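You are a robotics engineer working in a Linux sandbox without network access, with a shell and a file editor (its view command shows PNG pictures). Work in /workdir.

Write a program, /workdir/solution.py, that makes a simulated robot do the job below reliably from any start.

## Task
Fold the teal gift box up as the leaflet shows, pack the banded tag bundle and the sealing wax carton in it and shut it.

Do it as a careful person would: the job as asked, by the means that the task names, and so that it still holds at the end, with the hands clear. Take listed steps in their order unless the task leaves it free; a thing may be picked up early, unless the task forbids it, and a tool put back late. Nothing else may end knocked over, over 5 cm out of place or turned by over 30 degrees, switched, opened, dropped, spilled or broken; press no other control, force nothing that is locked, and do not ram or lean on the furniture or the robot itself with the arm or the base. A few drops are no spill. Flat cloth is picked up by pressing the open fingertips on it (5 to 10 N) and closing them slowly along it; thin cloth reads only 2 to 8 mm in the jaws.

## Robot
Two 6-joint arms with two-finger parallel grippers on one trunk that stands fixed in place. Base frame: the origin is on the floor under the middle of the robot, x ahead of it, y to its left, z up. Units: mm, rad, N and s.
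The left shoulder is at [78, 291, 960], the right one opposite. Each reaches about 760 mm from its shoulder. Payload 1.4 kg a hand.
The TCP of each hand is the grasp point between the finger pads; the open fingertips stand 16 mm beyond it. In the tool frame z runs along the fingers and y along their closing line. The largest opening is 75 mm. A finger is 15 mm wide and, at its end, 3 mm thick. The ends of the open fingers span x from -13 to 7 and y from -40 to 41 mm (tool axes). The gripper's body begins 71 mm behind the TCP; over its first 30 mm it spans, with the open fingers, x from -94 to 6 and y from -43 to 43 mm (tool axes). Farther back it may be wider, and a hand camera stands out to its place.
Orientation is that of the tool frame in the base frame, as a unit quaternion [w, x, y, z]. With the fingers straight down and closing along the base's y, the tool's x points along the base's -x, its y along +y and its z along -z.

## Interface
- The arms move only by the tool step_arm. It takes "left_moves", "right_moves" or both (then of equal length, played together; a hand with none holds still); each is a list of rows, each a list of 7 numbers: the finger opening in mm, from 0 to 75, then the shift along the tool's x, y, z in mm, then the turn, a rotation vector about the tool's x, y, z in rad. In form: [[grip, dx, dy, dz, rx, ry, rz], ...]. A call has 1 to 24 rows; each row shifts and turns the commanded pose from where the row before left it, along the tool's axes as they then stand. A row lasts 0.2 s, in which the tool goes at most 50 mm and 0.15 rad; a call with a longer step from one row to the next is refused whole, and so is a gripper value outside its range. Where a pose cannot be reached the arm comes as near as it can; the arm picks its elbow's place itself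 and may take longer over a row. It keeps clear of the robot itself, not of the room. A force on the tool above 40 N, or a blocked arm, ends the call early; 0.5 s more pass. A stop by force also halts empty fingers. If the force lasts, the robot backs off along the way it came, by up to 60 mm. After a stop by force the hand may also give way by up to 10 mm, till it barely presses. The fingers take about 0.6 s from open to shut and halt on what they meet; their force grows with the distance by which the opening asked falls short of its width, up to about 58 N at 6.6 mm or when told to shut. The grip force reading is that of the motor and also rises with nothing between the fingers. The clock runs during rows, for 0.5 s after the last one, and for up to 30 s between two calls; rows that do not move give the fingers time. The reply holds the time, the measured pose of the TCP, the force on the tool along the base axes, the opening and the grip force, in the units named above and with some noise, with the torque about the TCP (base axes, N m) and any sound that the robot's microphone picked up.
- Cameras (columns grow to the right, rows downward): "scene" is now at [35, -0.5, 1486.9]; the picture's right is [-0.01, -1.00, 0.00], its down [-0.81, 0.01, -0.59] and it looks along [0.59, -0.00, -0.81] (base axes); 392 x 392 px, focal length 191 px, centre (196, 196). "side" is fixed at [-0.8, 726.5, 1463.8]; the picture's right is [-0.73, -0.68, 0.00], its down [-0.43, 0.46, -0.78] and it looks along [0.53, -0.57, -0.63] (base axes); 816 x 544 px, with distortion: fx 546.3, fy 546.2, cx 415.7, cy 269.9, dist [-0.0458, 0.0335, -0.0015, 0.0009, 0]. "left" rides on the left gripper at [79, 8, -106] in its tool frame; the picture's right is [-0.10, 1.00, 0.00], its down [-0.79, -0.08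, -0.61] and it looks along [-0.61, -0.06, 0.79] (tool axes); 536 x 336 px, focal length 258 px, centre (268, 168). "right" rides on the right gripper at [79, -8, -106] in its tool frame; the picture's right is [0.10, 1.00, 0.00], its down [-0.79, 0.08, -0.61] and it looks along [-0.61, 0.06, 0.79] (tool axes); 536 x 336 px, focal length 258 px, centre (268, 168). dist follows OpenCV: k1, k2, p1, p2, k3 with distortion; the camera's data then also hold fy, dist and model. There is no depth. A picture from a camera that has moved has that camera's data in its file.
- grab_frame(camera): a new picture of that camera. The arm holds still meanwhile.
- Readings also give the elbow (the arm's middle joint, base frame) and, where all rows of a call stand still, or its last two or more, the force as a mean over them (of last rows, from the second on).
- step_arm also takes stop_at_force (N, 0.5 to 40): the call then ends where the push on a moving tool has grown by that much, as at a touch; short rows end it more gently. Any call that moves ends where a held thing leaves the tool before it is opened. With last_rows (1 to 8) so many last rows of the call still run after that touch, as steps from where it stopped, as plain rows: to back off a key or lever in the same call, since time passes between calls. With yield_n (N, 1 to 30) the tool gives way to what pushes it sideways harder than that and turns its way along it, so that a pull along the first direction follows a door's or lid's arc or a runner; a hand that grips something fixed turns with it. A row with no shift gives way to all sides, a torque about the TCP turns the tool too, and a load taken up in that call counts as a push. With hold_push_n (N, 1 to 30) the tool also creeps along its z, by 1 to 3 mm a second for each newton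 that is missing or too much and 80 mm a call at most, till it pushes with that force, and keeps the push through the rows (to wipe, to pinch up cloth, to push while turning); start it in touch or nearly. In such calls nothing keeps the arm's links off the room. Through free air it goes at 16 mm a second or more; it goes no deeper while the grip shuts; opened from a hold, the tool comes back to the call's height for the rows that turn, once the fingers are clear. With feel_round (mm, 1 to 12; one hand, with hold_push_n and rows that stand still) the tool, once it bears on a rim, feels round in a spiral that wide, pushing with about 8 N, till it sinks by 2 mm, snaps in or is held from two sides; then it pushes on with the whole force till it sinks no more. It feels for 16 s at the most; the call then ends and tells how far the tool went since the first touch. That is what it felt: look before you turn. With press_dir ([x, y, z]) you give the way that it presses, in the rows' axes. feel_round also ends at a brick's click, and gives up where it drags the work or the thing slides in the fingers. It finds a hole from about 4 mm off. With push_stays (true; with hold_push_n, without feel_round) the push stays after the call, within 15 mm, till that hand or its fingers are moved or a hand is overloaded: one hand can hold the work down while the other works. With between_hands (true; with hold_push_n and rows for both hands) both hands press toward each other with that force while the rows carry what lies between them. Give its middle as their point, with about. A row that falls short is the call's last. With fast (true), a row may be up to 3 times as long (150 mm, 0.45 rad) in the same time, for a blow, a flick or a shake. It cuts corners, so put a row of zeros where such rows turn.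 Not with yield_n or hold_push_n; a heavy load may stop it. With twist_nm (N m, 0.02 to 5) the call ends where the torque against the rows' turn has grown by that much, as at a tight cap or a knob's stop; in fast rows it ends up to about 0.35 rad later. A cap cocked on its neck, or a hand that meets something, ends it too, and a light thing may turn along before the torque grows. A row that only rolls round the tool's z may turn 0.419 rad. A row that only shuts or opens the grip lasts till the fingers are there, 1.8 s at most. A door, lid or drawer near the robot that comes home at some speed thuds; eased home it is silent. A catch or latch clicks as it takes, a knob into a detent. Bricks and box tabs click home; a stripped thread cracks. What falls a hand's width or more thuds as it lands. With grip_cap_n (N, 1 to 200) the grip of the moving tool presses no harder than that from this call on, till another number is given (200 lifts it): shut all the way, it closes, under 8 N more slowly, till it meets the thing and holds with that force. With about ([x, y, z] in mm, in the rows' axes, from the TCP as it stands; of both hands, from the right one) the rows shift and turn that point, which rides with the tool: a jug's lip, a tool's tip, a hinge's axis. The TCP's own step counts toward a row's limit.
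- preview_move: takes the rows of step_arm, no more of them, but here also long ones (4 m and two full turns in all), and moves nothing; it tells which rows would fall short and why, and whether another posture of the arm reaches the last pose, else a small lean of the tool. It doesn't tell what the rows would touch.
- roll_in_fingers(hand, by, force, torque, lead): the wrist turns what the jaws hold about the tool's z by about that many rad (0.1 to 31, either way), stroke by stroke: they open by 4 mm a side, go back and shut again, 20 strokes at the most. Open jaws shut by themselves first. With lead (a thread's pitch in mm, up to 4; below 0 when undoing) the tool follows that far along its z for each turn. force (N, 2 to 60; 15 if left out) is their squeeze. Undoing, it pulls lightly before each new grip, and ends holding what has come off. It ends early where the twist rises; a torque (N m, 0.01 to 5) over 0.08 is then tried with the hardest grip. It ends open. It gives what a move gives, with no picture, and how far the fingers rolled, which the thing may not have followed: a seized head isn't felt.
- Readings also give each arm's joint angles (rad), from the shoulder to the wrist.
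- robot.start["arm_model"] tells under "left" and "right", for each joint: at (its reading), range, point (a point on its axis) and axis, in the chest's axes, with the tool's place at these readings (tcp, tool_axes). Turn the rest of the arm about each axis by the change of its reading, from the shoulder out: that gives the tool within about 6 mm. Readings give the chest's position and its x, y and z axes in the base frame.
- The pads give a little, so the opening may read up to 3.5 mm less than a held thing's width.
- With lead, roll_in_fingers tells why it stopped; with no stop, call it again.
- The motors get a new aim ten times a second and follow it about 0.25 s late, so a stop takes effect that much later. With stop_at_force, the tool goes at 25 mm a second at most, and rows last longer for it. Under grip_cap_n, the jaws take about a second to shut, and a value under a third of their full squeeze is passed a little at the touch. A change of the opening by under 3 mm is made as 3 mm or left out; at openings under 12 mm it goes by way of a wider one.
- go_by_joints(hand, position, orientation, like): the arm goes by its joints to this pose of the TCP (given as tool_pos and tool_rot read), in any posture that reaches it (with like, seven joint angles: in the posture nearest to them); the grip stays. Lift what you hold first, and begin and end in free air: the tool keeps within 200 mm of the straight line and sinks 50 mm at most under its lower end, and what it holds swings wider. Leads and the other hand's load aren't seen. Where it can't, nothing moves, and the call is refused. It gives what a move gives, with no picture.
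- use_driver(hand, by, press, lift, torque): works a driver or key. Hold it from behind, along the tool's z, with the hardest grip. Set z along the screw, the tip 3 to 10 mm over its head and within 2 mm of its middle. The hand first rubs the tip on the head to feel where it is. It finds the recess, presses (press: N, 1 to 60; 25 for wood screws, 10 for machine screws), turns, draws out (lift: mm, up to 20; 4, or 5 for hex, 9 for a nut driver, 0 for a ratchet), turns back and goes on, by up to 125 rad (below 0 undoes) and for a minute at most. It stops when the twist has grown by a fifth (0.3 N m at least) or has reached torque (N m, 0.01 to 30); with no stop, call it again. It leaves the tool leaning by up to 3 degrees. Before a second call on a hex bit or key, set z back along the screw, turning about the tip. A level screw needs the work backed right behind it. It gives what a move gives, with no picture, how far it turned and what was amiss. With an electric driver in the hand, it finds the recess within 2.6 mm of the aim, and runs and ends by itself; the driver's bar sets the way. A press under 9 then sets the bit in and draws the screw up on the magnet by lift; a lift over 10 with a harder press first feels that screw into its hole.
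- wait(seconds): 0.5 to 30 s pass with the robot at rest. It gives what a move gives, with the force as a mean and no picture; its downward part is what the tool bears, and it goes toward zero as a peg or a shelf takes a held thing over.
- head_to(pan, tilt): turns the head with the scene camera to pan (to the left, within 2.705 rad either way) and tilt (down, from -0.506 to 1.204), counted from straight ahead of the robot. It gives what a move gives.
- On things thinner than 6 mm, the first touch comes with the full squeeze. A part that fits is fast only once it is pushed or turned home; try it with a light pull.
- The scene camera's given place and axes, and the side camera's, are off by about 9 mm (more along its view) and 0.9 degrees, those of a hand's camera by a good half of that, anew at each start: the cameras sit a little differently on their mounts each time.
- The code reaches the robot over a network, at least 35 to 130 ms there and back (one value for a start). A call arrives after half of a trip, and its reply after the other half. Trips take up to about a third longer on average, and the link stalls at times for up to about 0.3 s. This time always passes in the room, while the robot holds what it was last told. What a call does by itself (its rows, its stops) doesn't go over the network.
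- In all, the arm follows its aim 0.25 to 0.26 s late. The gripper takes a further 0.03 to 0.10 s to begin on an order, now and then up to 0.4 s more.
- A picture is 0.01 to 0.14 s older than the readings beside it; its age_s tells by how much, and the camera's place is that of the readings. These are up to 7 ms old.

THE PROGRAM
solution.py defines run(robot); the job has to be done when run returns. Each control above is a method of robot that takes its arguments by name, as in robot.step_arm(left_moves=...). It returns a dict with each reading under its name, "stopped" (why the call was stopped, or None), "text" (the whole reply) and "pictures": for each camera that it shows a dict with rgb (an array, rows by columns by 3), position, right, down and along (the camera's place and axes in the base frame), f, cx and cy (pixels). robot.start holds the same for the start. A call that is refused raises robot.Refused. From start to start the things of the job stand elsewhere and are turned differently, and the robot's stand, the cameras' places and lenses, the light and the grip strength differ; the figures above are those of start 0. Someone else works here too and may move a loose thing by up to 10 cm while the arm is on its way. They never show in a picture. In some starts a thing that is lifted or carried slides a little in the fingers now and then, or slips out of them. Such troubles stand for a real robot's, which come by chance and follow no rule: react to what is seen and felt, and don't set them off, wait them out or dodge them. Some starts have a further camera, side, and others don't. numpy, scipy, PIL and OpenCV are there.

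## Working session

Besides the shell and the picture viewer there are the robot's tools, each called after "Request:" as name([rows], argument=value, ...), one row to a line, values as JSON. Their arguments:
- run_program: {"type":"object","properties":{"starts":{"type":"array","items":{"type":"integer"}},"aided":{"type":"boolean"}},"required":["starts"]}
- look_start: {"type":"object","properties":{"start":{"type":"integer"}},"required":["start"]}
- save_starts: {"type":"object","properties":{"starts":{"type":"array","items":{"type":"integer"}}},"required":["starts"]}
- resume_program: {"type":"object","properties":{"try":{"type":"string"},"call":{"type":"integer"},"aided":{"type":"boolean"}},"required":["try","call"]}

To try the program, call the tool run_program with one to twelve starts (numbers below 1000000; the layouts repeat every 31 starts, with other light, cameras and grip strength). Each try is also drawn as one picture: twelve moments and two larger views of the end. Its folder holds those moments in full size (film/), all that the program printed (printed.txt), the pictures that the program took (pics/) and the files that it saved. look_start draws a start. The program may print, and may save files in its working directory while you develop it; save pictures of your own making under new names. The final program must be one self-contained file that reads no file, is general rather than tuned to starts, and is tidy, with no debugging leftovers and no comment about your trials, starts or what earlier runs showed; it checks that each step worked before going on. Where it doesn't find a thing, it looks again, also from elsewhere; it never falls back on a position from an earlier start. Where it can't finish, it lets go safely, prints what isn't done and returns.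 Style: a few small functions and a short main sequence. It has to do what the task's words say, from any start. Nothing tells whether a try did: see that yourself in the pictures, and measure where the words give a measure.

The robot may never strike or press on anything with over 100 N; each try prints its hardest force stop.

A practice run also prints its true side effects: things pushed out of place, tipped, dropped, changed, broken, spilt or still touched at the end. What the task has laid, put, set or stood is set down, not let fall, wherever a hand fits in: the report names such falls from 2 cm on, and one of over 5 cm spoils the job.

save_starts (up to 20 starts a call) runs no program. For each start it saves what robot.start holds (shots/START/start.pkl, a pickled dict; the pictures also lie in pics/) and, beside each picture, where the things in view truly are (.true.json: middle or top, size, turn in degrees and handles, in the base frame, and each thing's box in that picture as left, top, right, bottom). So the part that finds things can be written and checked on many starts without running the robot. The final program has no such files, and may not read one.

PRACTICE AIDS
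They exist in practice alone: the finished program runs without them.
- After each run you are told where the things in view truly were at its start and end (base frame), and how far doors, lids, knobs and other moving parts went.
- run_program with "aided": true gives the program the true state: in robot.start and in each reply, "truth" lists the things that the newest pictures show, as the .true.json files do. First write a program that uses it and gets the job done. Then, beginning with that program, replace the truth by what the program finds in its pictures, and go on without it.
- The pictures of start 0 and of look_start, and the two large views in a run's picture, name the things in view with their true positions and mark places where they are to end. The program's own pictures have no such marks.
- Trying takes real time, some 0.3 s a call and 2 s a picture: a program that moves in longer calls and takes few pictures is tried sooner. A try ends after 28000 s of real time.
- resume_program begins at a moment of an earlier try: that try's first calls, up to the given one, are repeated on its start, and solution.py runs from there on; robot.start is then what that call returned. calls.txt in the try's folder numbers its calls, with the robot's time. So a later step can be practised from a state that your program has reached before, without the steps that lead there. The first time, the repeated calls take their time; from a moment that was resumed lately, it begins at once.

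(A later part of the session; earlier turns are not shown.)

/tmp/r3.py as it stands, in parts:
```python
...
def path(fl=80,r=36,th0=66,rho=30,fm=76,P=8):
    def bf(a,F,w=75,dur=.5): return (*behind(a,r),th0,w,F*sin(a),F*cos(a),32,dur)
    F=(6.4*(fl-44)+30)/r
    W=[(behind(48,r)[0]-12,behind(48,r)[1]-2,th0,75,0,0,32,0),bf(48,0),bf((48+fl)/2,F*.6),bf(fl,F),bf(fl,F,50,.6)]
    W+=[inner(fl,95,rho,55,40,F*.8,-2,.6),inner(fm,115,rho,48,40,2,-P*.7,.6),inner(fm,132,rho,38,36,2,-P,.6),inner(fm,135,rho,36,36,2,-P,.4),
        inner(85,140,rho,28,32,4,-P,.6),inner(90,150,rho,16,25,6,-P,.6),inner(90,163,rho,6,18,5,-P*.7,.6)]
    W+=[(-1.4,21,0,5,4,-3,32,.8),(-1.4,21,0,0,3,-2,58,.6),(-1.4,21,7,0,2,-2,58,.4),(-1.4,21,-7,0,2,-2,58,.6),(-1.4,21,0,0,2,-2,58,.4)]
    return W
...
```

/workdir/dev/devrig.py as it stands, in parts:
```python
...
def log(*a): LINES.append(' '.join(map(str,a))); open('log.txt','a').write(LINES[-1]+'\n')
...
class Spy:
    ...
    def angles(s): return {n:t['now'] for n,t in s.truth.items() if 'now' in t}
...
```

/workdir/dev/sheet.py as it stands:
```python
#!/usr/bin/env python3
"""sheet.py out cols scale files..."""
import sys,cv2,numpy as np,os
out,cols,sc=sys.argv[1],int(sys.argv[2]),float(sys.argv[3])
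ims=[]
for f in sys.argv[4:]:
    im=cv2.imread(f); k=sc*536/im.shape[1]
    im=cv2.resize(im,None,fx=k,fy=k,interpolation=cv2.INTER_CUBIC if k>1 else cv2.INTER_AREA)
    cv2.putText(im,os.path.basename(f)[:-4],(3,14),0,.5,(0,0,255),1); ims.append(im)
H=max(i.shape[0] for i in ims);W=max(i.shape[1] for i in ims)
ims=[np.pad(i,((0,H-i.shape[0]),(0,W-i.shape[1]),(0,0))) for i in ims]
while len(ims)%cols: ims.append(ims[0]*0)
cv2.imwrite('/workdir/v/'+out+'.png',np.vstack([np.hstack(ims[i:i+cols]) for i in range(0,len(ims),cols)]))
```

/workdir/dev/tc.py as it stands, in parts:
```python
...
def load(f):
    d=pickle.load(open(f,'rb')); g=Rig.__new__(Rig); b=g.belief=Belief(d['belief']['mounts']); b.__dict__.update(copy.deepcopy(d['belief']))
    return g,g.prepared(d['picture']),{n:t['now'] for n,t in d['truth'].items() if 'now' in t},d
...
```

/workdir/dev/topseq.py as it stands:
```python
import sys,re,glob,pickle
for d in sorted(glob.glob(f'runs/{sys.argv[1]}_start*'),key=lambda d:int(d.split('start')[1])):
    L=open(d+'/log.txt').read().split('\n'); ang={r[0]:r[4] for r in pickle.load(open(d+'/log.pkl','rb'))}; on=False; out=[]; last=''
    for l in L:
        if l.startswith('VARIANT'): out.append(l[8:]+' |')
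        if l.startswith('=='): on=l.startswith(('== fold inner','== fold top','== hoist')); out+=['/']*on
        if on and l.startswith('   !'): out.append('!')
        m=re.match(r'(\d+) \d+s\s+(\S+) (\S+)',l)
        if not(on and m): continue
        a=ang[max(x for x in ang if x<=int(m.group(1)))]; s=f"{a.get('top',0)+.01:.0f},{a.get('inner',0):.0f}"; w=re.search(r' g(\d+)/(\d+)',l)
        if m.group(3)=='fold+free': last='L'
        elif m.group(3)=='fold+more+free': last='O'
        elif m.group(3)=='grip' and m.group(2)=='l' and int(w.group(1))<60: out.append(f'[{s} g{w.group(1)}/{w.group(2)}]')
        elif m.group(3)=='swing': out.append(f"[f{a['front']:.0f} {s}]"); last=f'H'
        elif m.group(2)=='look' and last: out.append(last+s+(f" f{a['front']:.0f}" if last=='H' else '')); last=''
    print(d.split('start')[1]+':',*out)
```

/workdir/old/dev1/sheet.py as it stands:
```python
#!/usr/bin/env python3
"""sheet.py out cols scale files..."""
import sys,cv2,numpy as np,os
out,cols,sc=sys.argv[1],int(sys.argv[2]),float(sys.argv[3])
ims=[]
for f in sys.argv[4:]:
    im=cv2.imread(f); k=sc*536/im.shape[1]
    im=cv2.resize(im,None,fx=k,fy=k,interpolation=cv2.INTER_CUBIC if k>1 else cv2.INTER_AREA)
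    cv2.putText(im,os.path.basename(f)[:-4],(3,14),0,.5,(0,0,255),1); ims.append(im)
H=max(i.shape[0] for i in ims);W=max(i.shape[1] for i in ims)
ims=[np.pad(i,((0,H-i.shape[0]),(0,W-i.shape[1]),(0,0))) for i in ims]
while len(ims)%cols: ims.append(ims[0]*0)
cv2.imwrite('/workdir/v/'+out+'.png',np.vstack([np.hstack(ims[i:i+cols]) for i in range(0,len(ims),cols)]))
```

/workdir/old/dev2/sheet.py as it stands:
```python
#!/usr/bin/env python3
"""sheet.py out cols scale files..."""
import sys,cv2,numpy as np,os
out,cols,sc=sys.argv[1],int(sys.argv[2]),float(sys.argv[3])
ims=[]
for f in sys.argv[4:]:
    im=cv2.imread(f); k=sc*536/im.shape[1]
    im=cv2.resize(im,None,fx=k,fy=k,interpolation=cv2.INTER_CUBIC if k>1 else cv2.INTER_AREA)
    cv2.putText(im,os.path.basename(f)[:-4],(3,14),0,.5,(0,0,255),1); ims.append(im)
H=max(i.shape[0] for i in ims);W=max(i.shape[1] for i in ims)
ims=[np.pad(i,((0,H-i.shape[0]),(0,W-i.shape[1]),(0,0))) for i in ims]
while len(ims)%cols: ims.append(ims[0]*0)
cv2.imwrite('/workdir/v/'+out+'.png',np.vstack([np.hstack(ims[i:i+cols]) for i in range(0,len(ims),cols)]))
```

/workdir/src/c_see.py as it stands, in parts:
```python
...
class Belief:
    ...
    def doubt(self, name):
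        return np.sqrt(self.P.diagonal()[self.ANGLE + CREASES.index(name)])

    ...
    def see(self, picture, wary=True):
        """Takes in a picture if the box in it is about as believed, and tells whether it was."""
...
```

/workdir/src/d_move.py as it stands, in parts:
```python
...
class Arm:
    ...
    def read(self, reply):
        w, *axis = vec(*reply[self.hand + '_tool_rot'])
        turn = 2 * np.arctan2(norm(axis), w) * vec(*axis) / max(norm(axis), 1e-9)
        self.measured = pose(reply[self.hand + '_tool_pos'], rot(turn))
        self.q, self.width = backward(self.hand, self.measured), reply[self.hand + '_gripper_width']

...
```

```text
truly, at the start (base frame, mm): teal gift box middle [534.0, 102.0, 751.0], turned 20.0 degrees; banded tag bundle middle [604.0, -312.0, 764.0], turned 14.0 degrees; teal gift box inside top [534.0, 104.0, 753.0], turned 20.0 degrees; sealing wax carton middle [585.0, -214.0, 764.0], turned 7.0 degrees; teal gift box lid flap middle [424.0, 405.0, 751.0], turned to 0.0 degrees (shut 90.0, open 0.0); teal gift box left lid wing middle [355.0, 274.0, 751.0], turned to 0.0 degrees (shut 90.0, open 0.0); teal gift box lid middle [459.0, 308.0, 751.0], turned to 0.0 degrees (shut 90.0, open 0.0); teal gift box left back ear middle [384.0, 167.0, 751.0], turned to 0.0 degrees (shut 90.0, open 0.0); teal gift box right lid wing middle [561.0, 349.0, 751.0], turned to 0.0 degrees (shut 90.0, open 0.0); teal gift box back wall middle [496.0, 208.0, 751.0], turned to -0.0 degrees (shut 90.0, open 0.0); teal gift box right back ear middle [608.0, 248.0, 751.0], turned to 0.0 degrees (shut 90.0, open 0.0)
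truly, at the end (base frame, mm): teal gift box middle [498.0, 305.0, 752.0], turned 2.0 degrees; banded tag bundle middle [604.0, -312.0, 764.0], turned 14.0 degrees; teal gift box inside top [498.0, 307.0, 753.0], turned 2.0 degrees; sealing wax carton middle [585.0, -214.0, 764.0], turned 7.0 degrees; teal gift box left lid wing middle [382.0, 524.0, 752.0], turned to 0.0 degrees (shut 90.0, open 0.0); teal gift box left back ear middle [375.0, 413.0, 752.0], turned to 0.0 degrees (shut 90.0, open 0.0); teal gift box lid middle [491.0, 524.0, 751.0], turned to 0.1 degrees (shut 90.0, open 0.0); teal gift box left side middle [378.0, 302.0, 752.0], turned to 0.1 degrees (shut 90.0, open 0.0); teal gift box lid flap middle [488.0, 627.0, 752.0], turned to 0.0 degrees (shut 90.0, open 0.0); teal gift box back wall middle [494.0, 417.0, 752.0], turned to -0.1 degrees (shut 90.0, open 0.0); small order board middle [595.0, -263.0, 753.0], turned 11.0 degrees; teal gift box left front ear middle [382.0, 189.0, 752.0], turned to 0.1 degrees (shut 90.0, open 0.0); teal gift box right lid wing middle [600.0, 531.0, 752.0], turned to 0.0 degrees (shut 90.0, open 0.0); teal gift box right back ear middle [614.0, 421.0, 752.0], turned to 0.0 degrees (shut 90.0, open 0.0)
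truly, parts that move: teal gift box lid flap turns from 90 (shut) to 0 (open) degrees: 0 at the start, 0 to 0 on the way, 0 at the end; teal gift box left lid wing turns from 90 (shut) to 0 (open) degrees: 0 at the start, 0 to 0 on the way, 0 at the end; teal gift box lid turns from 90 (shut) to 0 (open) degrees: 0 at the start, 0 to 0.1 on the way, 0.1 at the end; teal gift box left back ear turns from 90 (shut) to 0 (open) degrees: 0 at the start, 0 to 0 on the way, 0 at the end; teal gift box right lid wing turns from 90 (shut) to 0 (open) degrees: 0 at the start, 0 to 0 on the way, 0 at the end; teal gift box back wall turns from 90 (shut) to 0 (open) degrees: -0 at the start, -0.1 to -0 on the way, -0.1 at the end; teal gift box right back ear turns from 90 (shut) to 0 (open) degrees: 0 at the start, 0 to 0 on the way, 0 at the end; teal gift box left front ear turns from 90 (shut) to 0 (open) degrees: -0 at the start, -0 to 0.1 on the way, 0.1 at the end
real 532 sim 131

start 25: the program ran to its end; ended at 167 s after 90 calls; force stops 0; side effects: none; picture: runs/060_start25/film.png
truly, at the start (base frame, mm): teal gift box middle [538.0, 129.0, 751.0], turned 25.0 degrees; banded tag bundle middle [557.0, -242.0, 764.0], turned -147.0 degrees; teal gift box inside top [538.0, 130.0, 753.0], turned 25.0 degrees; sealing wax carton middle [606.0, -329.0, 764.0], turned -154.0 degrees; teal gift box lid flap middle [404.0, 421.0, 751.0], turned to -0.0 degrees (shut 90.0, open 0.0); teal gift box left lid wing middle [346.0, 286.0, 751.0], turned to 0.0 degrees (shut 90.0, open 0.0); teal gift box lid middle [447.0, 328.0, 751.0], turned to 0.0 degrees (shut 90.0, open 0.0); teal gift box right lid wing middle [545.0, 377.0, 751.0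], turned to 0.0 degrees (shut 90.0, open 0.0); teal gift box left back ear middle [383.0, 181.0, 751.0], turned to 0.0 degrees (shut 90.0, open 0.0); teal gift box back wall middle [492.0, 231.0, 751.0], turned to -0.0 degrees (shut 90.0, open 0.0); teal gift box right back ear middle [600.0, 280.0, 751.0], turned to 0.0 degrees (shut 90.0, open 0.0); teal gift box left side middle [430.0, 79.0, 751.0], turned to 0.0 degrees (shut 90.0, open 0.0)
truly, at the end (base frame, mm): teal gift box middle [448.0, 342.0, 752.0], turned 2.0 degrees; banded tag bundle middle [557.0, -242.0, 764.0], turned -147.0 degrees; teal gift box inside top [448.0, 344.0, 753.0], turned 2.0 degrees; sealing wax carton middle [606.0, -329.0, 764.0], turned -154.0 degrees; teal gift box left lid wing middle [332.0, 561.0, 752.0], turned to 0.0 degrees (shut 90.0, open 0.0); teal gift box left back ear middle [325.0, 450.0, 752.0], turned to 0.1 degrees (shut 90.0, open 0.0); teal gift box left side middle [329.0, 338.0, 752.0], turned to 0.1 degrees (shut 90.0, open 0.0); teal gift box lid middle [441.0, 561.0, 751.0], turned to 0.1 degrees (shut 90.0, open 0.0); teal gift box back wall middle [445.0, 454.0, 752.0], turned to -0.1 degrees (shut 90.0, open 0.0); teal gift box lid flap middle [438.0, 664.0, 752.0], turned to 0.0 degrees (shut 90.0, open 0.0); teal gift box left front ear middle [333.0, 226.0, 752.0], turned to 0.0 degrees (shut 90.0, open 0.0); teal gift box right lid wing middle [551.0, 568.0, 752.0], turned to 0.0 degrees (shut 90.0, open 0.0); teal gift box right back ear middle [564.0, 458.0, 752.0], turned to 0.1 degrees (shut 90.0, open 0.0); small order board middle [582.0, -285.0, 753.0], turned -150.0 degrees; teal gift box front wall middle [452.0, 230.0, 751.0], turned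 to 0.0 degrees (shut 90.0, open 0.0); teal gift box inner wall middle [453.0, 200.0, 778.0], turned to 87.2 degrees (shut 90.0, open 0.0)
truly, parts that move: teal gift box lid flap turns from 90 (shut) to 0 (open) degrees: -0 at the start, -0 to -0 on the way, 0 at the end; teal gift box left lid wing turns from 90 (shut) to 0 (open) degrees: 0 at the start, 0 to 0 on the way, 0 at the end; teal gift box lid turns from 90 (shut) to 0 (open) degrees: 0 at the start, 0 to 0.1 on the way, 0.1 at the end; teal gift box right lid wing turns from 90 (shut) to 0 (open) degrees: 0 at the start, 0 to 0 on the way, 0 at the end; teal gift box left back ear turns from 90 (shut) to 0 (open) degrees: 0 at the start, 0 to 0.1 on the way, 0.1 at the end; teal gift box back wall turns from 90 (shut) to 0 (open) degrees: -0 at the start, -0.1 to -0 on the way, -0.1 at the end; teal gift box right back ear turns from 90 (shut) to 0 (open) degrees: 0 at the start, 0 to 0.1 on the way, 0.1 at the end; teal gift box left side turns from 90 (shut) to 0 (open) degrees: 0 at the start, 0 to 0.1 on the way, 0.1 at the end
real 617 sim 167

start 27: the program ran to its end; ended at 152 s after 86 calls; force stops 0; side effects: none; picture: runs/060_start27/film.png
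truly, at the start (base frame, mm): teal gift box middle [520.0, 132.0, 751.0], turned 34.0 degrees; banded tag bundle middle [654.0, -155.0, 764.0], turned 100.0 degrees; teal gift box inside top [519.0, 133.0, 753.0], turned 34.0 degrees; sealing wax carton middle [554.0, -168.0, 764.0], turned 93.0 degrees; teal gift box lid flap middle [340.0, 399.0, 751.0], turned to 0.0 degrees (shut 90.0, open 0.0); teal gift box lid middle [398.0, 314.0, 751.0], turned to -0.0 degrees (shut 90.0, open 0.0); teal gift box left lid wing middle [305.0, 255.0, 751.0], turned to 0.0 degrees (shut 90.0, open 0.0); teal gift box right lid wing middle [487.0, 378.0, 751.0], turned to 0.0 degrees (shut 90.0, open 0.0); teal gift box back wall middle [458.0, 225.0, 751.0], turned to -0.0 degrees (shut 90.0, open 0.0); teal gift box left back ear middle [359.0, 158.0, 751.0], turned to 0.0 degrees (shut 90.0, open 0.0); teal gift box right back ear middle [557.0, 292.0, 751.0], turned to 0.0 degrees (shut 90.0, open 0.0)
truly, at the end (base frame, mm): teal gift box middle [487.0, 324.0, 752.0], turned 18.0 degrees; banded tag bundle middle [654.0, -155.0, 764.0], turned 100.0 degrees; teal gift box inside top [487.0, 326.0, 753.0], turned 18.0 degrees; sealing wax carton middle [554.0, -168.0, 764.0], turned 93.0 degrees; teal gift box left lid wing middle [315.0, 502.0, 752.0], turned to 0.0 degrees (shut 90.0, open 0.0); teal gift box left back ear middle [339.0, 394.0, 752.0], turned to 0.0 degrees (shut 90.0, open 0.0); teal gift box lid middle [420.0, 533.0, 751.0], turned to 0.0 degrees (shut 90.0, open 0.0); teal gift box lid flap middle [389.0, 630.0, 752.0], turned to 0.0 degrees (shut 90.0, open 0.0); teal gift box back wall middle [453.0, 431.0, 752.0], turned to -0.1 degrees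 (shut 90.0, open 0.0); teal gift box left side middle [373.0, 287.0, 752.0], turned to 0.0 degrees (shut 90.0, open 0.0); teal gift box right lid wing middle [523.0, 569.0, 752.0], turned to 0.0 degrees (shut 90.0, open 0.0); teal gift box right back ear middle [567.0, 467.0, 752.0], turned to 0.1 degrees (shut 90.0, open 0.0); teal gift box left front ear middle [408.0, 180.0, 752.0], turned to 0.0 degrees (shut 90.0, open 0.0)
truly, parts that move: teal gift box lid flap turns from 90 (shut) to 0 (open) degrees: 0 at the start, 0 to 0 on the way, 0 at the end; teal gift box lid turns from 90 (shut) to 0 (open) degrees: -0 at the start, -0 to 0.1 on the way, 0 at the end; teal gift box left lid wing turns from 90 (shut) to 0 (open) degrees: 0 at the start, 0 to 0 on the way, 0 at the end; teal gift box right lid wing turns from 90 (shut) to 0 (open) degrees: 0 at the start, 0 to 0 on the way, 0 at the end; teal gift box back wall turns from 90 (shut) to 0 (open) degrees: -0 at the start, -0.1 to -0 on the way, -0.1 at the end; teal gift box left back ear turns from 90 (shut) to 0 (open) degrees: 0 at the start, 0 to 0 on the way, 0 at the end; teal gift box right back ear turns from 90 (shut) to 0 (open) degrees: 0 at the start, 0 to 0.1 on the way, 0.1 at the end; teal gift box left front ear turns from 90 (shut) to 0 (open) degrees: -0 at the start, -0 to -0 on the way, 0 at the end
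real 594 sim 152
```

```bash
cd /workdir; python3 dev/topseq.py 060 | cut -c1-260
```

```text
1: 16 24 | / [0,-0 g55/8] L2,16 L3,37 [5,49 g55/1] L2,39 / [8,62 g35/2] L28,40 O36,80
3: 16 31 | / [0,-0 g55/16] L2,14 [1,14 g51/14] L3,24 [6,36 g54/8] L3,30 [4,41 g56/8] L3,33 [3,42 g57/8] L3,34 / [1,53 g29/8] ! L4,38 [1,51 g31/8] ! L4,39 [2,48 g36/8] ! L4,39 [2,62 g20/4] ! L4,39 [3,52 g36/8] L4,53 [11,77 g22/15] L22,54 O23,82
6: 30 24 | / [0,-0 g52/14] L1,17 L1,38 [3,51 g55/2] L1,40 / [6,62 g48/3] L30,41 O42,56
7: 30 31 | / [0,0 g51/10] L-0,16 [-0,16 g47/13] L-0,26 L0,29 [2,39 g53/8] L0,32 [2,44 g55/7] L1,35 [1,45 g56/7] L1,36 / [1,48 g38/6] L0,50 [0,57 g37/6] L0,51 [9,78 g34/12] L25,51 O26,71
8: 16 24 | / [0,-0 g54/17] L0,17 L2,35 [1,45 g57/9] L1,36 [1,48 g56/9] L1,38 / [1,48 g50/10] L0,54 [3,65 g38/2] L4,66 O6,88
10: 16 31 | / [0,-0 g53/10] L1,16 [0,16 g50/16] L1,27 [2,38 g54/8] L0,31 [1,41 g55/9] L0,33 [1,42 g56/8] L1,35 [1,43 g56/9] L1,36 / [-0,50 g30/16] ! L1,44 [-0,58 g25/18] ! L1,44 [-0,56 g27/22] ! L1,44 O1,51 [8,80 g19/15] L2,57 ! O3,77 ! O3,88
11: 30 24 | / [0,-0 g54/14] L2,13 [0,14 g50/11] L2,25 L2,33 [6,47 g55/3] L3,37 / [11,67 g38/4] L33,37 O45,59 O45,59
14: 30 31 | / [0,-0 g54/10] L0,15 [0,15 g51/12] L1,25 L1,34 [1,42 g56/8] L1,35 [1,44 g56/9] L1,36 / [0,46 g44/9] L2,56 O4,88
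21: 16 24 | / [0,0 g50/15] L-0,17 L1,30 [2,42 g55/8] L1,34 [1,44 g56/8] L1,37 / [1,50 g39/8] L0,52 [0,56 g38/7] L1,57 O2,88
23: 16 31 | / [0,-0 g56/10] L2,15 L3,35 [5,48 g57/2] L2,38 / [10,65 g32/3] L36,38 O45,54
25: 30 24 | / [0,0 g51/14] L0,16 [-0,16 g48/15] L-0,27 [0,30 g53/9] L0,28 [4,40 g54/4] L0,33 [1,46 g56/9] L1,36 / [1,51 g38/12] L0,50 [5,71 g41/3] L8,54 O9,87
27: 30 31 | / [0,0 g51/14] L1,15 [-0,15 g51/13] L0,26 L1,33 [5,48 g55/4] L1,37 [3,49 g56/4] L1,39 / [15,73 g27/18] L25,40 O33,78
```

```bash
cd /workdir
cat src/c_see.py
```

```text
# ---------------------------------------------------------------- seeing

def camera_pose(picture):
    return pose(picture['position'], rot(rotvec(np.array([picture['right'], picture['down'], picture['along']]).T)))


def project(picture, points):
    """Pixels of points that are given in the camera's frame."""
    return points[..., :2] / np.maximum(points[..., 2:], 5) * picture['f'] + [picture['cx'] - .5, picture['cy'] - .5]


def along_normals(image, pixels, normals, steps, outside):
    at = pixels[:, None] + steps[None, :, None] * normals[:, None]
    return map_coordinates(image, [at[..., 1], at[..., 0]], order=1, cval=outside)


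def rim_in_picture(picture, points, directions):
    """Pixels of rim points, the rim's normals there, and how a shift of a point moves it along its normal."""
    pixels = project(picture, points)
    run = project(picture, points + directions) - pixels
    normals = np.c_[-run[:, 1], run[:, 0]] / (norm(run, axis=1)[:, None] + 1e-9)
    depth = np.maximum(points[:, 2:], 5)
    return pixels, normals, np.c_[normals, -(normals * points[:, :2]).sum(1)[:, None] / depth] * picture['f'] / depth


def robust_step(J, offsets, prior, pull, scale):
    """One Gauss-Newton step that heeds outliers little; gives the step and its information matrix."""
    step = np.zeros(J.shape[1])
    for _ in range(4):
        weights = 1 / (1 + ((offsets - J @ step) / scale) ** 2) / (2 * scale) ** 2
        information = J.T @ (J * weights[:, None]) + prior
        step = np.linalg.solve(information, J.T @ (weights * offsets) - pull)
    return step, information


FINGER = np.array([(7.4, 56.8, -42.5), (7.4, 51.9, -30.5), (7.4, 46.7, -18.5), (7.4, 43.4, -6.5), (7.4, 41.6, 5.5), (7.4, 40, 13.5),
                   (7.4, 37.5, 13.5), (-3.5, 37.5, 13.5), (-11.2, 37.5, 5.5), (-20.4, 37.5, -6.5), (-28, 37.5, -18.5),
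                   (-35.9, 37.5, -30.5), (-44.5, 37.5, -42.5)])


def find_mount(picture, hand):
    """Where a hand's camera truly sits on the tool, from the outline of the open fingers in its picture."""
    s = SIDE[hand]
    T = inv(pose((79.3, 7.3 * s, -106.2), rot(rotvec(np.array([[-.098 * s, -.788, -.608], [.995, -.077 * s, -.06 * s], [0, -.611, .792]])))))
    points, directions = [], []
    for side in (-1, 1):
        for a, b in zip(FINGER[:-1] * (1, side, 1), FINGER[1:] * (1, side, 1)):
            n = max(2, int(norm(b - a) / 2.5))
            points += [a + (b - a) * (i + .5) / n for i in range(n)]
            directions += [(b - a) * side / norm(b - a)] * n
    green = cv2.GaussianBlur(picture['rgb'][..., 1].astype(np.float32), (0, 0), .7)
    prior, total = np.diag(vec(5, 5, 5, .008, .008, .008) ** -2), np.zeros(6)
    for reach in (24, 20, 14, 10, 7, 5, 3, 3):
        X = apply(T, points)
        pixels, normals, G = rim_in_picture(picture, X, directions @ T[:3, :3].T)
        steps = np.arange(-reach - 1, reach + 1.1, .25)
        shade = along_normals(green, pixels, normals, steps, np.nan)
        rise = np.nan_to_num(shade[:, 8:] - shade[:, :-8])
        contrast = rise / (np.nan_to_num(shade[:, :-8]) + 30)
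        rise *= abs(np.arange(rise.shape[1]) - contrast.argmax(1)[:, None]) <= 8
        weights = np.maximum(rise - .5 * rise.max(1)[:, None], 0) + 1e-9
        offsets, ok = weights @ steps[4:-4] / weights.sum(1), contrast.max(1) > .2
        step, _ = robust_step(np.c_[G, np.cross(X, G)][ok], offsets[ok], prior, prior @ total, max(reach / 4, .6))
        total += step
        T = nudge(step) @ T
    return inv(T)


def tealness(rgb):
    r, g, b = cv2.split(cv2.GaussianBlur(rgb.astype(np.float32), (0, 0), .6))
    return (np.minimum(g, 1.15 * b) - r) / (g + 25), (g + b) / 2 - r


def first_hit(frames, points):
    """For the ray through each point, at what share of the way to it each panel is met; inf where it is not."""
    met = np.full((len(frames), len(points)), np.inf)
    for i, (name, M) in enumerate(frames.items()):
        rays, eye, (normals, levels) = points @ M[:3, :3], -M[:3, 3] @ M[:3, :3], EDGES[name]
        for z in (-HALF, HALF):
            share = (z - eye[2]) / (rays[:, 2] + 1e-9)
            inside = ((eye[:2] + share[:, None] * rays[:, :2]) @ normals < levels + .3).all(1) & (share > 0)
            met[i] = np.where(inside, np.minimum(met[i], share), met[i])
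    return met


def visible_rim(picture, T, angles, wanted=PANELS):
    """Where a camera sees teal end (T: box to camera): points, the rim's directions, and the panels' numbers."""
    frames, parts = {name: T @ F for name, F in panel_frames(angles).items()}, []
    for i, (name, M) in enumerate(frames.items()):
        if name in wanted:
            rim, face = RIMS[name], np.sign(-M[:3, 3] @ M[:3, 2])
            X = apply(M, raised(rim, face * HALF))
            facing = -((rim[:, [3, 2]] * (1, -1)) @ M[:3, :2].T * X).sum(1) / norm(X, axis=1)
            parts.append(np.c_[X, face * rim[:, 2:4] @ M[:3, :2].T, np.full(len(X), i), facing, rim[:, 4], abs(M[:3, 3] @ M[:3, 2]) / norm(X, axis=1)])
    rim = np.vstack(parts)
    pixels, (height, width) = project(picture, rim[:, :3]), picture['teal'].shape
    rim = rim[(rim[:, 2] > 30) & (pixels > 4).all(1) & (pixels < (width - 5, height - 5)).all(1) & (rim[:, 9] * picture['f'] > .08 * rim[:, 2])]
    X, directions, panels = rim[:, :3], rim[:, 3:6], rim[:, 6].astype(int)
    pixels, normals, _ = rim_in_picture(picture, X, directions)
    thick = 2 * HALF * np.maximum(rim[:, 7], 0) * picture['f'] / X[:, 2]
    past = np.c_[normals * (thick[:, None] + 3) / picture['f'], np.zeros(len(X))] * X[:, 2:]
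    before, beyond = np.split(first_hit(frames, np.vstack([X, X + past])), 2, axis=1)
    before[panels, np.arange(len(X))] = np.inf
    ok = (before.min(0) > 1 - 3 / X[:, 2]) & (np.isinf(beyond.min(0)) | (rim[:, 8] * thick > 1.5))
    ok &= np.isfinite(along_normals(picture['teal'], pixels, normals, vec(-3, 0, 3), np.nan)).all(1)
    return X[ok], directions[ok], panels[ok]


def teal_ends(picture, pixels, normals, reach):
    """How far along each normal the teal ends; nan where it does not."""
    steps = np.arange(-reach - 3, reach + 3.1, .5)
    teal, blue = (along_normals(picture[key], pixels, normals, steps, np.nan) for key in ('teal', 'blue'))
    a, b, c = (blue[:, i:i - 12 or None] - blue[:, i + 4:i - 8] for i in (3, 4, 5))
    within, after = teal[:, 1:-11], np.minimum(np.minimum(teal[:, 8:-4], teal[:, 10:-2]), teal[:, 12:])
    hit = (b >= a) & (b > c) & (b > .35 * blue[:, 1:-11]) & (within > .14) & (after < .35 * within)
    offsets = np.where(hit, steps[6:-6] + .25 * (c - a) / np.where(hit, 2 * b - a - c, 1), np.inf)
    offsets = offsets[np.arange(len(offsets)), abs(offsets).argmin(1)]
    return np.where(np.isfinite(offsets), offsets, np.nan)


CARRIES = np.array([[crease in lineage(name) for crease in CREASES] for name in PANELS])

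# Creases that are searched together when their card is not where it was thought to be, with the angles to try.
GUESSES = {('front', 'top', 'inner'): [(90, 85, 95)] + [(front, roll / 2, roll / 2) for front, roll in product(range(0, 57, 7), range(56, 111, 9))],
           ('back', 'lid', 'flap'): [(88, 90, 90)] + list(product(range(9, 91, 9), range(0, 73, 6), [58])),
           **{(name,): [(angle,) for angle in range(24, 97, 6)] for name in CREASES if name.startswith(('near', 'far'))}}


class Fit:
    """Fits the box to one picture. z holds a nudge of its pose in the camera's frame, then the changes of the angles."""

    def __init__(self, picture, T, angles, spread):
        self.picture, self.T, self.angles, self.spread, self.prior = picture, T, angles, spread, inv(spread)

    def state(self, z):
        return nudge(z[:6]) @ self.T, dict(zip(CREASES, self.angles + z[6:]))

    def agreement(self, z, wanted=PANELS, reach=3):
        """How many rim points are met, and how many should be in view."""
        X, directions, _ = visible_rim(self.picture, *self.state(z), wanted)
        pixels, normals, _ = rim_in_picture(self.picture, X, directions)
        return np.nansum(np.exp(-(teal_ends(self.picture, pixels, normals, reach) / (.6 * reach)) ** 2)) if len(X) else 0, len(X)

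    def score(self, z, wanted=PANELS):
        met, seen = self.agreement(z, wanted)
        return met - .4 * seen - .5 * z @ self.prior @ z

    def cover(self, z):
        """By how much (cm2) the teal outweighs all else where the box should be seen."""
        (T, angles), teal = self.state(z), self.picture['teal']
        shape = np.zeros(teal.shape, np.uint8)
        for name, F in panel_frames(angles).items():
            X = apply(T @ F, raised(RIMS[name]))
            if (X[:, 2] > 30).any():
                cv2.fillConvexPoly(shape, cv2.convexHull(np.round(project(self.picture, X[X[:, 2] > 30])).astype(np.int32)), 1)
        return np.nansum(np.sign(teal[shape > 0] - .14)) * (norm(self.T[:3, 3]) / self.picture['f'] / 10) ** 2

    def refine(self, z, reaches):
        """Draws the rim to the nearest ends of teal within a shrinking reach; gives z and its information matrix."""
        information = self.prior
        for reach in reaches:
            T, angles = self.state(z)
            X, directions, panels = visible_rim(self.picture, T, angles)
            if len(X) < 10:
                break
            pixels, normals, G = rim_in_picture(self.picture, X, directions)
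            J, frames = np.c_[G, np.cross(X - z[:3], G), CARRIES[panels]], panel_frames(angles)
            for i, name in enumerate(CREASES):
                M, (_, point, axis, _) = T @ frames[name], PANELS[name]
                J[:, 6 + i] *= np.radians((X - apply(M, (*point, 0))) @ np.cross(np.eye(3), M[:3, :2] @ axis).T * G).sum(1)
            offsets = teal_ends(self.picture, pixels, normals, reach)
            ok = np.isfinite(offsets)
            step, information = robust_step(J[ok], offsets[ok], self.prior, self.prior @ z, max(reach / 4, .7))
            z = z + step
            z[6:] = np.maximum(z[6:], -self.angles - 6)
        return z, information

    def scan(self, z):
        """Tries each doubtful crease at all its likely angles."""
        for i, name in enumerate(CREASES):
            spread, unit = np.sqrt(self.spread[6 + i, 6 + i]), np.arange(len(z)) == 6 + i
            if spread > 2.5:
                carried = [other for other in PANELS if name in lineage(other)]
                trials = np.r_[z[6 + i], np.linspace(-2.8, 2.8, min(int(3 * spread), 45)) * spread]
                z = max((np.where(unit, max(turn, -self.angles[i]), z) for turn in trials), key=lambda t: self.score(t, carried))
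        return z

    def surprises(self, z, fixed):
        """The folded creases that are plainly not where z has them, with the angles that suit the picture best."""
        found = {}
        for names, guesses in GUESSES.items():
            numbers, carried = [CREASES.index(name) for name in names], [other for other in PANELS if names[0] in lineage(other)]
            now, units = (self.angles + z[6:])[numbers], np.eye(len(z))[6:][numbers]
            if now[:2 + ('top' in names)].sum() < (45 if 'top' in names else 10) or names[0] in fixed:
                continue
            met, seen = self.agreement(z, carried)
            if len(names) == 1 and met >= .5 * seen - 2:
                continue
            trials = sorted((z + (guess - now) @ units for guess in guesses), key=self.cover)[::-1]
            if len(names) > 1 and met >= .7 * seen - 2 and self.cover(trials[0]) < self.cover(z) + 8:
                continue
            reach, best = 4 if self.picture['name'] == 'scene' else 12, (5 + self.worth(z), z)
            if len(names) == 1:
                trials.sort(key=lambda trial: vec(-1, .5) @ self.agreement(trial, carried, reach))
            for trial in trials[:2 * len(names)]:
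                afresh = trial @ units.T @ units
                other = Fit(self.picture, self.T, self.angles + afresh[6:], self.spread + 7 ** 2 * units.T @ units)
                fitted = other.refine(trial - afresh, (reach, reach * 2 // 3 + 1, 4, 3))[0]
                met, seen = other.agreement(fitted, carried)
                if other.worth(fitted) > best[0] and met > .5 * seen - 2:
                    best = (other.worth(fitted), fitted + afresh)
            if best[1] is not z:
                found.update(zip(names, (self.angles + best[1][6:])[numbers]))
                z = best[1]
        return found

    def worth(self, z):
        return self.score(z) + self.cover(z)

    def solve(self):
        """The best z of up to a few beginnings, with its information matrix."""
        X = visible_rim(self.picture, *self.state(np.zeros(len(self.spread))))[0]
        X = X if len(X) else self.T[None, :3, 3]
        moves = np.array([np.c_[np.eye(3), np.cross(np.eye(3), p).T] * self.picture['f'] / max(p[2], 60) for p in X[::10]])[:, :2]
        reach = np.clip(2.5 * np.sqrt((moves @ self.spread[:6, :6] * moves).sum(2).max(1)).mean(), 8, 50)
        reaches, root, chance, found = [int(r) for r in np.geomspace(reach, 4, 6)], np.linalg.cholesky(self.spread), np.random.default_rng(0), []
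        for attempt in range(5):
            z = self.refine(root @ chance.normal(size=len(root)) * (attempt > 0), reaches)[0]
            found.append(self.refine(self.scan(z), (6, 4, 3, 3)))
            met, seen = self.agreement(found[-1][0])
            if met > .72 * seen:
                break
        return max(found, key=lambda fit: self.score(fit[0]))


class Belief:
    """A Kalman filter over the errors of both arms and of the scene camera, the box's place and its creases' angles."""
    ARM = {LEFT: 0, RIGHT: 27}
    SCENE, PLACE, ANGLE = 54, 60, 63
    LOCAL = [1.2] * 3 + [.005] * 3

    def __init__(self, mounts):
        arm = [.035] * 6 + [.003, .003, .008] + [2] * 3 + [.015] * 3 + [3] * 3 + [.008] * 3 + self.LOCAL
        spread = vec(*arm, *arm, 7, 7, 12, .015, .015, .015, 100, 100, 30, *[.3] * len(CREASES))
        self.x, self.P, self.mounts, self.fixed = np.zeros(len(spread)), np.diag(spread ** 2), mounts, ()

    def errors(self, hand, x=None):
        """An arm's joint offsets, sag, tool error (with what is peculiar to this posture) and base error."""
        e = (self.x if x is None else x)[self.ARM[hand]:]
        sag = np.eye(3, 6, 1) * e[6:9, None]
        return e[:6], sag, nudge(e[9:15] + e[21:27]), pose(SHOULDER[hand]) @ nudge(e[15:21]) @ pose(-SHOULDER[hand])

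    def tool(self, hand, q, x=None):
        """Where the tool truly is at these joint readings."""
        offsets, sag, tool, base = self.errors(hand, x)
        return base @ forward(hand, q + offsets + weight_torques(hand, q) @ sag) @ tool

    def joints(self, hand, T):
        """The joint readings at which the tool truly has that pose."""
        offsets, sag, tool, base = self.errors(hand)
        q = backward(hand, inv(base) @ T @ inv(tool)) - offsets
        return q - weight_torques(hand, q) @ sag

    def camera(self, picture, x=None):
        x = self.x if x is None else x
        if picture['name'] == 'scene':
            return camera_pose(picture) @ nudge(x[self.SCENE:self.PLACE])
        return self.tool(picture['name'], picture['joints'], x) @ self.mounts[picture['name']]

    @property
    def place(self):
        return self.x[self.PLACE:self.ANGLE]

    def box(self, x=None):
        return flat_pose(*(self.x if x is None else x)[self.PLACE:self.ANGLE])

    def angles(self):
        return dict(zip(CREASES, self.x[self.ANGLE:]))

    def doubt(self, name):
        return np.sqrt(self.P.diagonal()[self.ANGLE + CREASES.index(name)])

    def assume(self, first, values, spreads):
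        for i, (value, spread) in enumerate(zip(values, spreads), first):
            self.P[i, :] = self.P[:, i] = 0
            self.x[i], self.P[i, i] = value, spread ** 2

    def expect(self, name, angle, spread):
        self.assume(self.ANGLE + CREASES.index(name), [angle], [spread])

    def new_posture(self, hand):
        self.assume(self.ARM[hand] + 21, np.zeros(6), self.LOCAL)

    def loosen(self, names, spread):
        for name in names:
            self.expect(name, self.angles()[name], np.hypot(self.doubt(name), spread))

    def unsettle(self, shift, turn):
        """The box may have moved by about so much, and its creases may have crept."""
        loose, creep = np.arange(self.PLACE, len(self.x)), [.02 * abs(a) * (name not in self.fixed) + .1 for name, a in self.angles().items()]
        self.P[loose, loose] += vec(shift, shift, turn, *creep) ** 2

    def learn(self, measure, value, spread):
        """Takes in that measure(x) is about `value`."""
        now = measure(self.x)
        H = np.array([(measure(self.x + 1e-4 * unit) - now) / 1e-4 for unit in np.eye(len(self.x))])
        gain = self.P @ H / (H @ self.P @ H + spread ** 2)
        self.x, self.P = self.x + gain * (value - now), self.P - np.outer(gain, H @ self.P)

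    def see(self, picture, wary=True):
        """Takes in a picture if the box in it is about as believed, and tells whether it was."""
        T = inv(self.camera(picture)) @ self.box()

        def change(x):
            D = inv(self.camera(picture, x)) @ self.box(x) @ inv(T)
            return np.r_[D[:3, 3], rotvec(D[:3, :3] * 1.) if abs(D[:3, :3] - np.eye(3)).max() > 1e-3 else (D[2, 1], D[0, 2], D[1, 0]), (x - self.x)[self.ANGLE:]]

        A = np.array([change(self.x + 1e-4 * unit) / 1e-4 for unit in np.eye(len(self.x))]).T
        spread = A @ self.P @ A.T + np.diag(vec(.3, .3, .4, .0012, .0012, .002, *[.01] * len(CREASES)) ** 2)
        fit = Fit(picture, T, self.x[self.ANGLE:], spread)
        z, information = fit.solve()
        met, seen = fit.agreement(z)
        surprises = fit.surprises(z, self.fixed) if wary and met > .3 * seen else {}
        for name, angle in surprises.items():
            self.expect(name, angle, 4)
        if surprises:
            return self.see(picture, False)
        if met < max(12, .5 * seen):
            return False
        gain = self.P @ A.T @ fit.prior
        x = self.x + gain @ z
        self.x, self.P = x + gain @ (A @ (x - self.x) - change(x)), self.P - gain @ (spread - inv(information)) @ gain.T
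        return True
```

```bash
cd /workdir && python3 dev/sheet.py s23 3 1 runs/059_start23/fit050.jpg runs/059_start23/fit054.jpg runs/059_start23/fit062.jpg runs/059_start23/fit066.jpg runs/059_start23/fit070.jpg runs/059_start23/fit078.jpg; ls v/s23.png; cat dev/te.py
```

```text
v/s23.png
"""re-run the looks of the front phase; errors against the truth: te.py RUN starts (SRC=dir for another source)"""
import os,sys,re; A=sys.argv[1:]; sys.argv=['x']; __name__='y'; exec(open('/workdir/dev/tc.py').read().replace('/workdir/src',os.environ.get('SRC','/workdir/src')))
old=Fit.surprises; F=[]
def new(s,*a): r=old(s,*a); F.append(r); return r
Fit.surprises=new; tot=0; N=0; bad=0; lost=0
for s in A[1:]:
    txt=open(f'runs/{A[0]}_start{s}/log.txt').read(); txt=txt[txt.index('== fold top'):]
    for n,cam in re.findall(r'^(\d+) \d+s look ([lrs])',txt,re.M)[:45]:
        g,p,t,d=load(f'runs/{A[0]}_start{s}/look{int(n):03d}.pkl'); F.clear(); a0=g.belief.angles()
        if 'front' not in d['fresh'] or a0['top']>125 or a0['top']+a0['inner']<45: continue
        wary=min(apply(g.belief.tool(h,q),FINGERTIPS)[2] for h,(q,w) in p['arms'].items())>TABLE+45
        if not wary: continue
        t0=time.time(); ok=g.belief.see(p); tot+=time.time()-t0; N+=1; a=g.belief.angles(); f=lambda a:f"{a['front']:.0f},{a['top']+a['inner']:.0f}"
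        wrong=ok and (abs(a['front']-t['front'])>8 or abs(a['top']+a['inner']-t['top']-t['inner'])>16); bad+=wrong; lost+=not ok
        if wrong or any(F): print(s,n,cam,'WRONG' if wrong else ok,f(a0),'>',f(a),'/',f(t),[k for r in F for k in r if k not in FRONT],any(F),flush=True)
print(N,'wrong',bad,'lost',lost,round(tot/N,2))
```

View /workdir/v/s23.png

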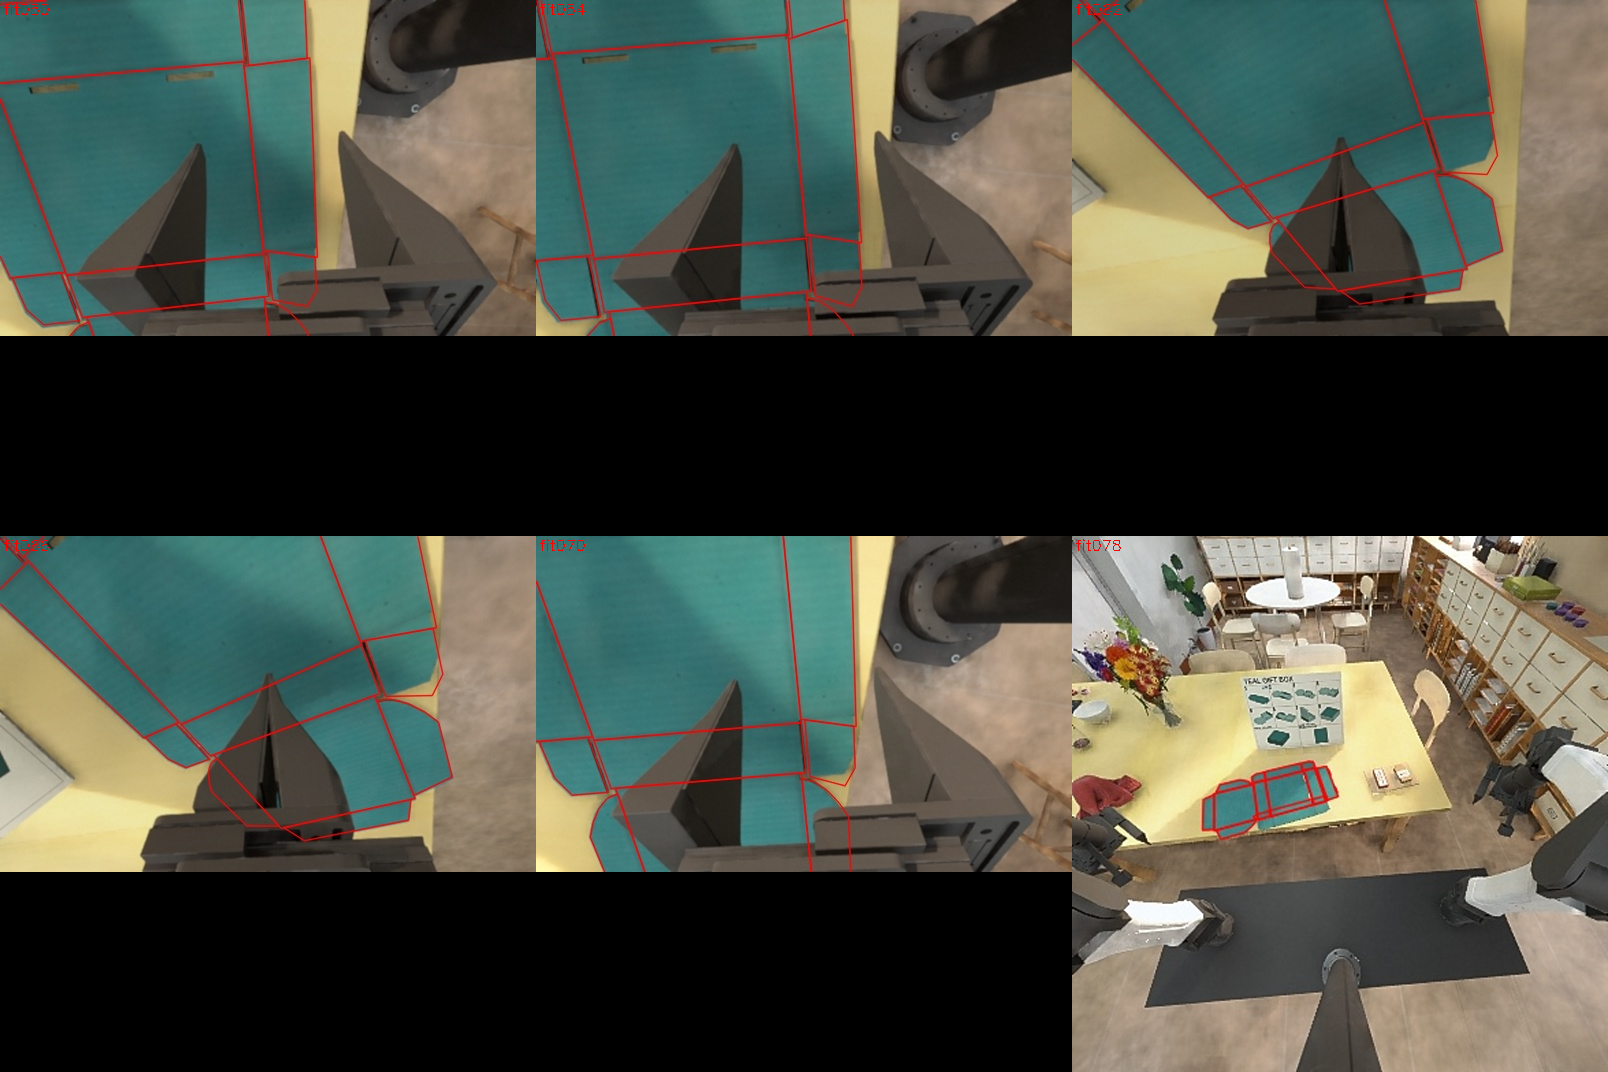

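```bash
cd /workdir && cat dev/tc.py | head -20; cat > /tmp/doubt.py <<'EOF'
import os,sys,re,glob; sys.argv=['x']; __name__='y'; exec(open('/workdir/dev/tc.py').read())
for d in sorted(glob.glob('runs/059_start*'))+['runs/051_start9','runs/053_start9']:
    if not os.path.exists(d+'/log.txt'): continue
    L=open(d+'/log.txt').read().split('\n'); name=None; out=[]; after=False
    for l in L:
        if l.startswith('=='): name=l[8:] if l.startswith('== fold ') else None
        if name in ('top','inner') or not name: continue
        if ' l fold+' in l: after=True
        m=re.match(r'(\d+) \d+s look l',l)
        if m and after:
            after=False
            try: g,p,t,dd=load(f'{d}/look{int(m.group(1)):03d}.pkl')
            except Exception as e: continue
            ok=g.belief.see(p); out.append(f"{name[0]}{g.belief.angles()[name]:.0f}/{t[name]:.0f}{'' if name in dd['fresh'] else '?'}±{g.belief.doubt(name):.1f}")
    print(d[5:],*out,flush=True)
EOF
time python3 /tmp/doubt.py
```

```text
"""re-run saved looks with the front chain believed as after a raise / lift"""
import os; os.environ['OMP_NUM_THREADS']=os.environ['OPENBLAS_NUM_THREADS']='1'
import glob,sys,pickle,time,copy
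exec(''.join(open(f).read() for f in sorted(glob.glob('/workdir/src/[a-y]_*.py'))))
def load(f):
    d=pickle.load(open(f,'rb')); g=Rig.__new__(Rig); b=g.belief=Belief(d['belief']['mounts']); b.__dict__.update(copy.deepcopy(d['belief']))
    return g,g.prepared(d['picture']),{n:t['now'] for n,t in d['truth'].items() if 'now' in t},d
if __name__=='__main__':
  for s in sys.argv[1:]:
    txt=open(f'runs/051_start{s}/log.txt').read(); txt=txt[txt.index('== lock_front'):]; import re
    for n,cam in re.findall(r'^(\d+) \d+s look ([rs])',txt,re.M)[:9]:
        f=f'runs/051_start{s}/look{int(n):03d}.pkl'; g,p,t,d=load(f)
        if t['front']>80: break
        b=g.belief; b.expect('front',48,8); b.expect('top',44,22); b.expect('inner',44,22); i,j=(b.ANGLE+CREASES.index(k) for k in('top','inner')); b.P[i,j]=b.P[j,i]=-.93*22**2
        t0=time.time(); ok=b.see(p); a=b.angles()
        print(s,n,cam,ok,*[f'{k[0]}{a[k]:.0f}/{t[k]:.0f}' for k in('front','top','inner')],f'{time.time()-t0:.1f}s',flush=True)
059_start0 n14/14±2.2 n22/23±2.0 n29/28±1.7 n46/46±1.2 n74/74±0.9 n81/80±1.0 f0/0±1.6 f11/10±2.0 f24/24±1.7 f34/34±1.6 f61/62±1.3 f76/78±1.2 f81/82±1.1
059_start13 f19/19±1.8 f35/36±1.3 f61/62±0.9 f76/77±0.8 f81/81±0.8 n19/20±1.9 n32/33±1.6 n56/57±1.1 n76/77±0.9 n81/82±0.9
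059_start14 n11/9±2.0 n20/19±1.7 n26/25±1.6 n31/29±1.6 n34/33±1.6 n48/46±1.5 n72/71±1.1 n81/80±1.1 f17/16±1.9 f34/34±1.6 f58/58±1.1 f77/77±0.9 f82/82±0.9 n83/82±1.0
059_start16 n18/18±2.0 n31/31±1.6 n35/36±1.5 n55/56±1.2 n76/77±0.9 n82/82±0.9 f24/24±1.7 f42/42±1.3 f82/42±12.1 f42/42±1.2 f72/72±0.9 f80/81±0.9
059_start2 f22/23±1.6 f41/42±1.2 f70/70±0.9 f79/80±0.8 n23/23±1.8 n39/40±1.4 n69/70±1.0 n78/79±0.9
059_start20 f16/17±2.6 f30/30±1.5 f56/57±1.0 f73/75±0.9 f79/80±0.9 n25/25±2.1 n47/48±1.4 n72/72±1.0 n80/80±0.9
059_start23 n21/0±6.7 n33/0±5.0 n47/0±9.8 n82/0±12.1
059_start25 n16/14±1.8 n24/24±1.9 n30/31±1.9 n51/51±1.3 n77/76±1.0 n82/82±1.3 f10/8±2.0 f24/23±1.7 f34/34±1.7 f59/60±1.3 f76/76±1.1 f81/81±1.0
059_start3 f12/12±2.0 f26/27±1.5 f36/37±1.2 f61/62±0.9 f76/77±0.8 f81/81±0.8 n21/21±1.9 n39/39±1.4 n65/66±1.0 n78/78±0.9 n82/78±12.1
059_start4 f16/16±2.1 f32/32±1.4 f62/62±1.0 f76/76±0.8 f82/82±0.8 n19/19±2.1 n32/32±1.6 n56/57±1.4 n76/77±1.1 n82/82±1.2
059_start5 n20/20±2.2 n37/37±1.5 n62/62±1.0 n77/77±0.9 n81/82±0.9 f19/18±2.2 f31/31±1.7 f55/56±1.1 f67/67±1.0 f78/79±0.9
059_start9 n23/24±1.8 n44/45±1.3 n74/75±0.9 n80/81±0.9 f21/21±1.8 f42/42±1.3 f72/72±0.9 f80/80±0.9
051_start9 n23/24±1.8 n44/45±1.3 n74/76±0.9 n81/82±0.9 f24/24±1.7 f46/46±1.2 f73/74±0.9 f80/81±0.9 f16/16±2.8 f34/33±2.1 f37/36±1.9 f38/37±1.7 f29/30±1.8 f37/37±1.5 f50/50±1.3 f61/61±1.2 f25/25±2.2 f54/54±1.2 f92/94±12.2 n-3/0±3.0 n2/4±3.9 n8/5±4.7 n30/27±2.3 n51/50±1.3 n91/92±0.8
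053_start9
real	0m53.048s
user	0m52.551s
sys	0m0.197s
```

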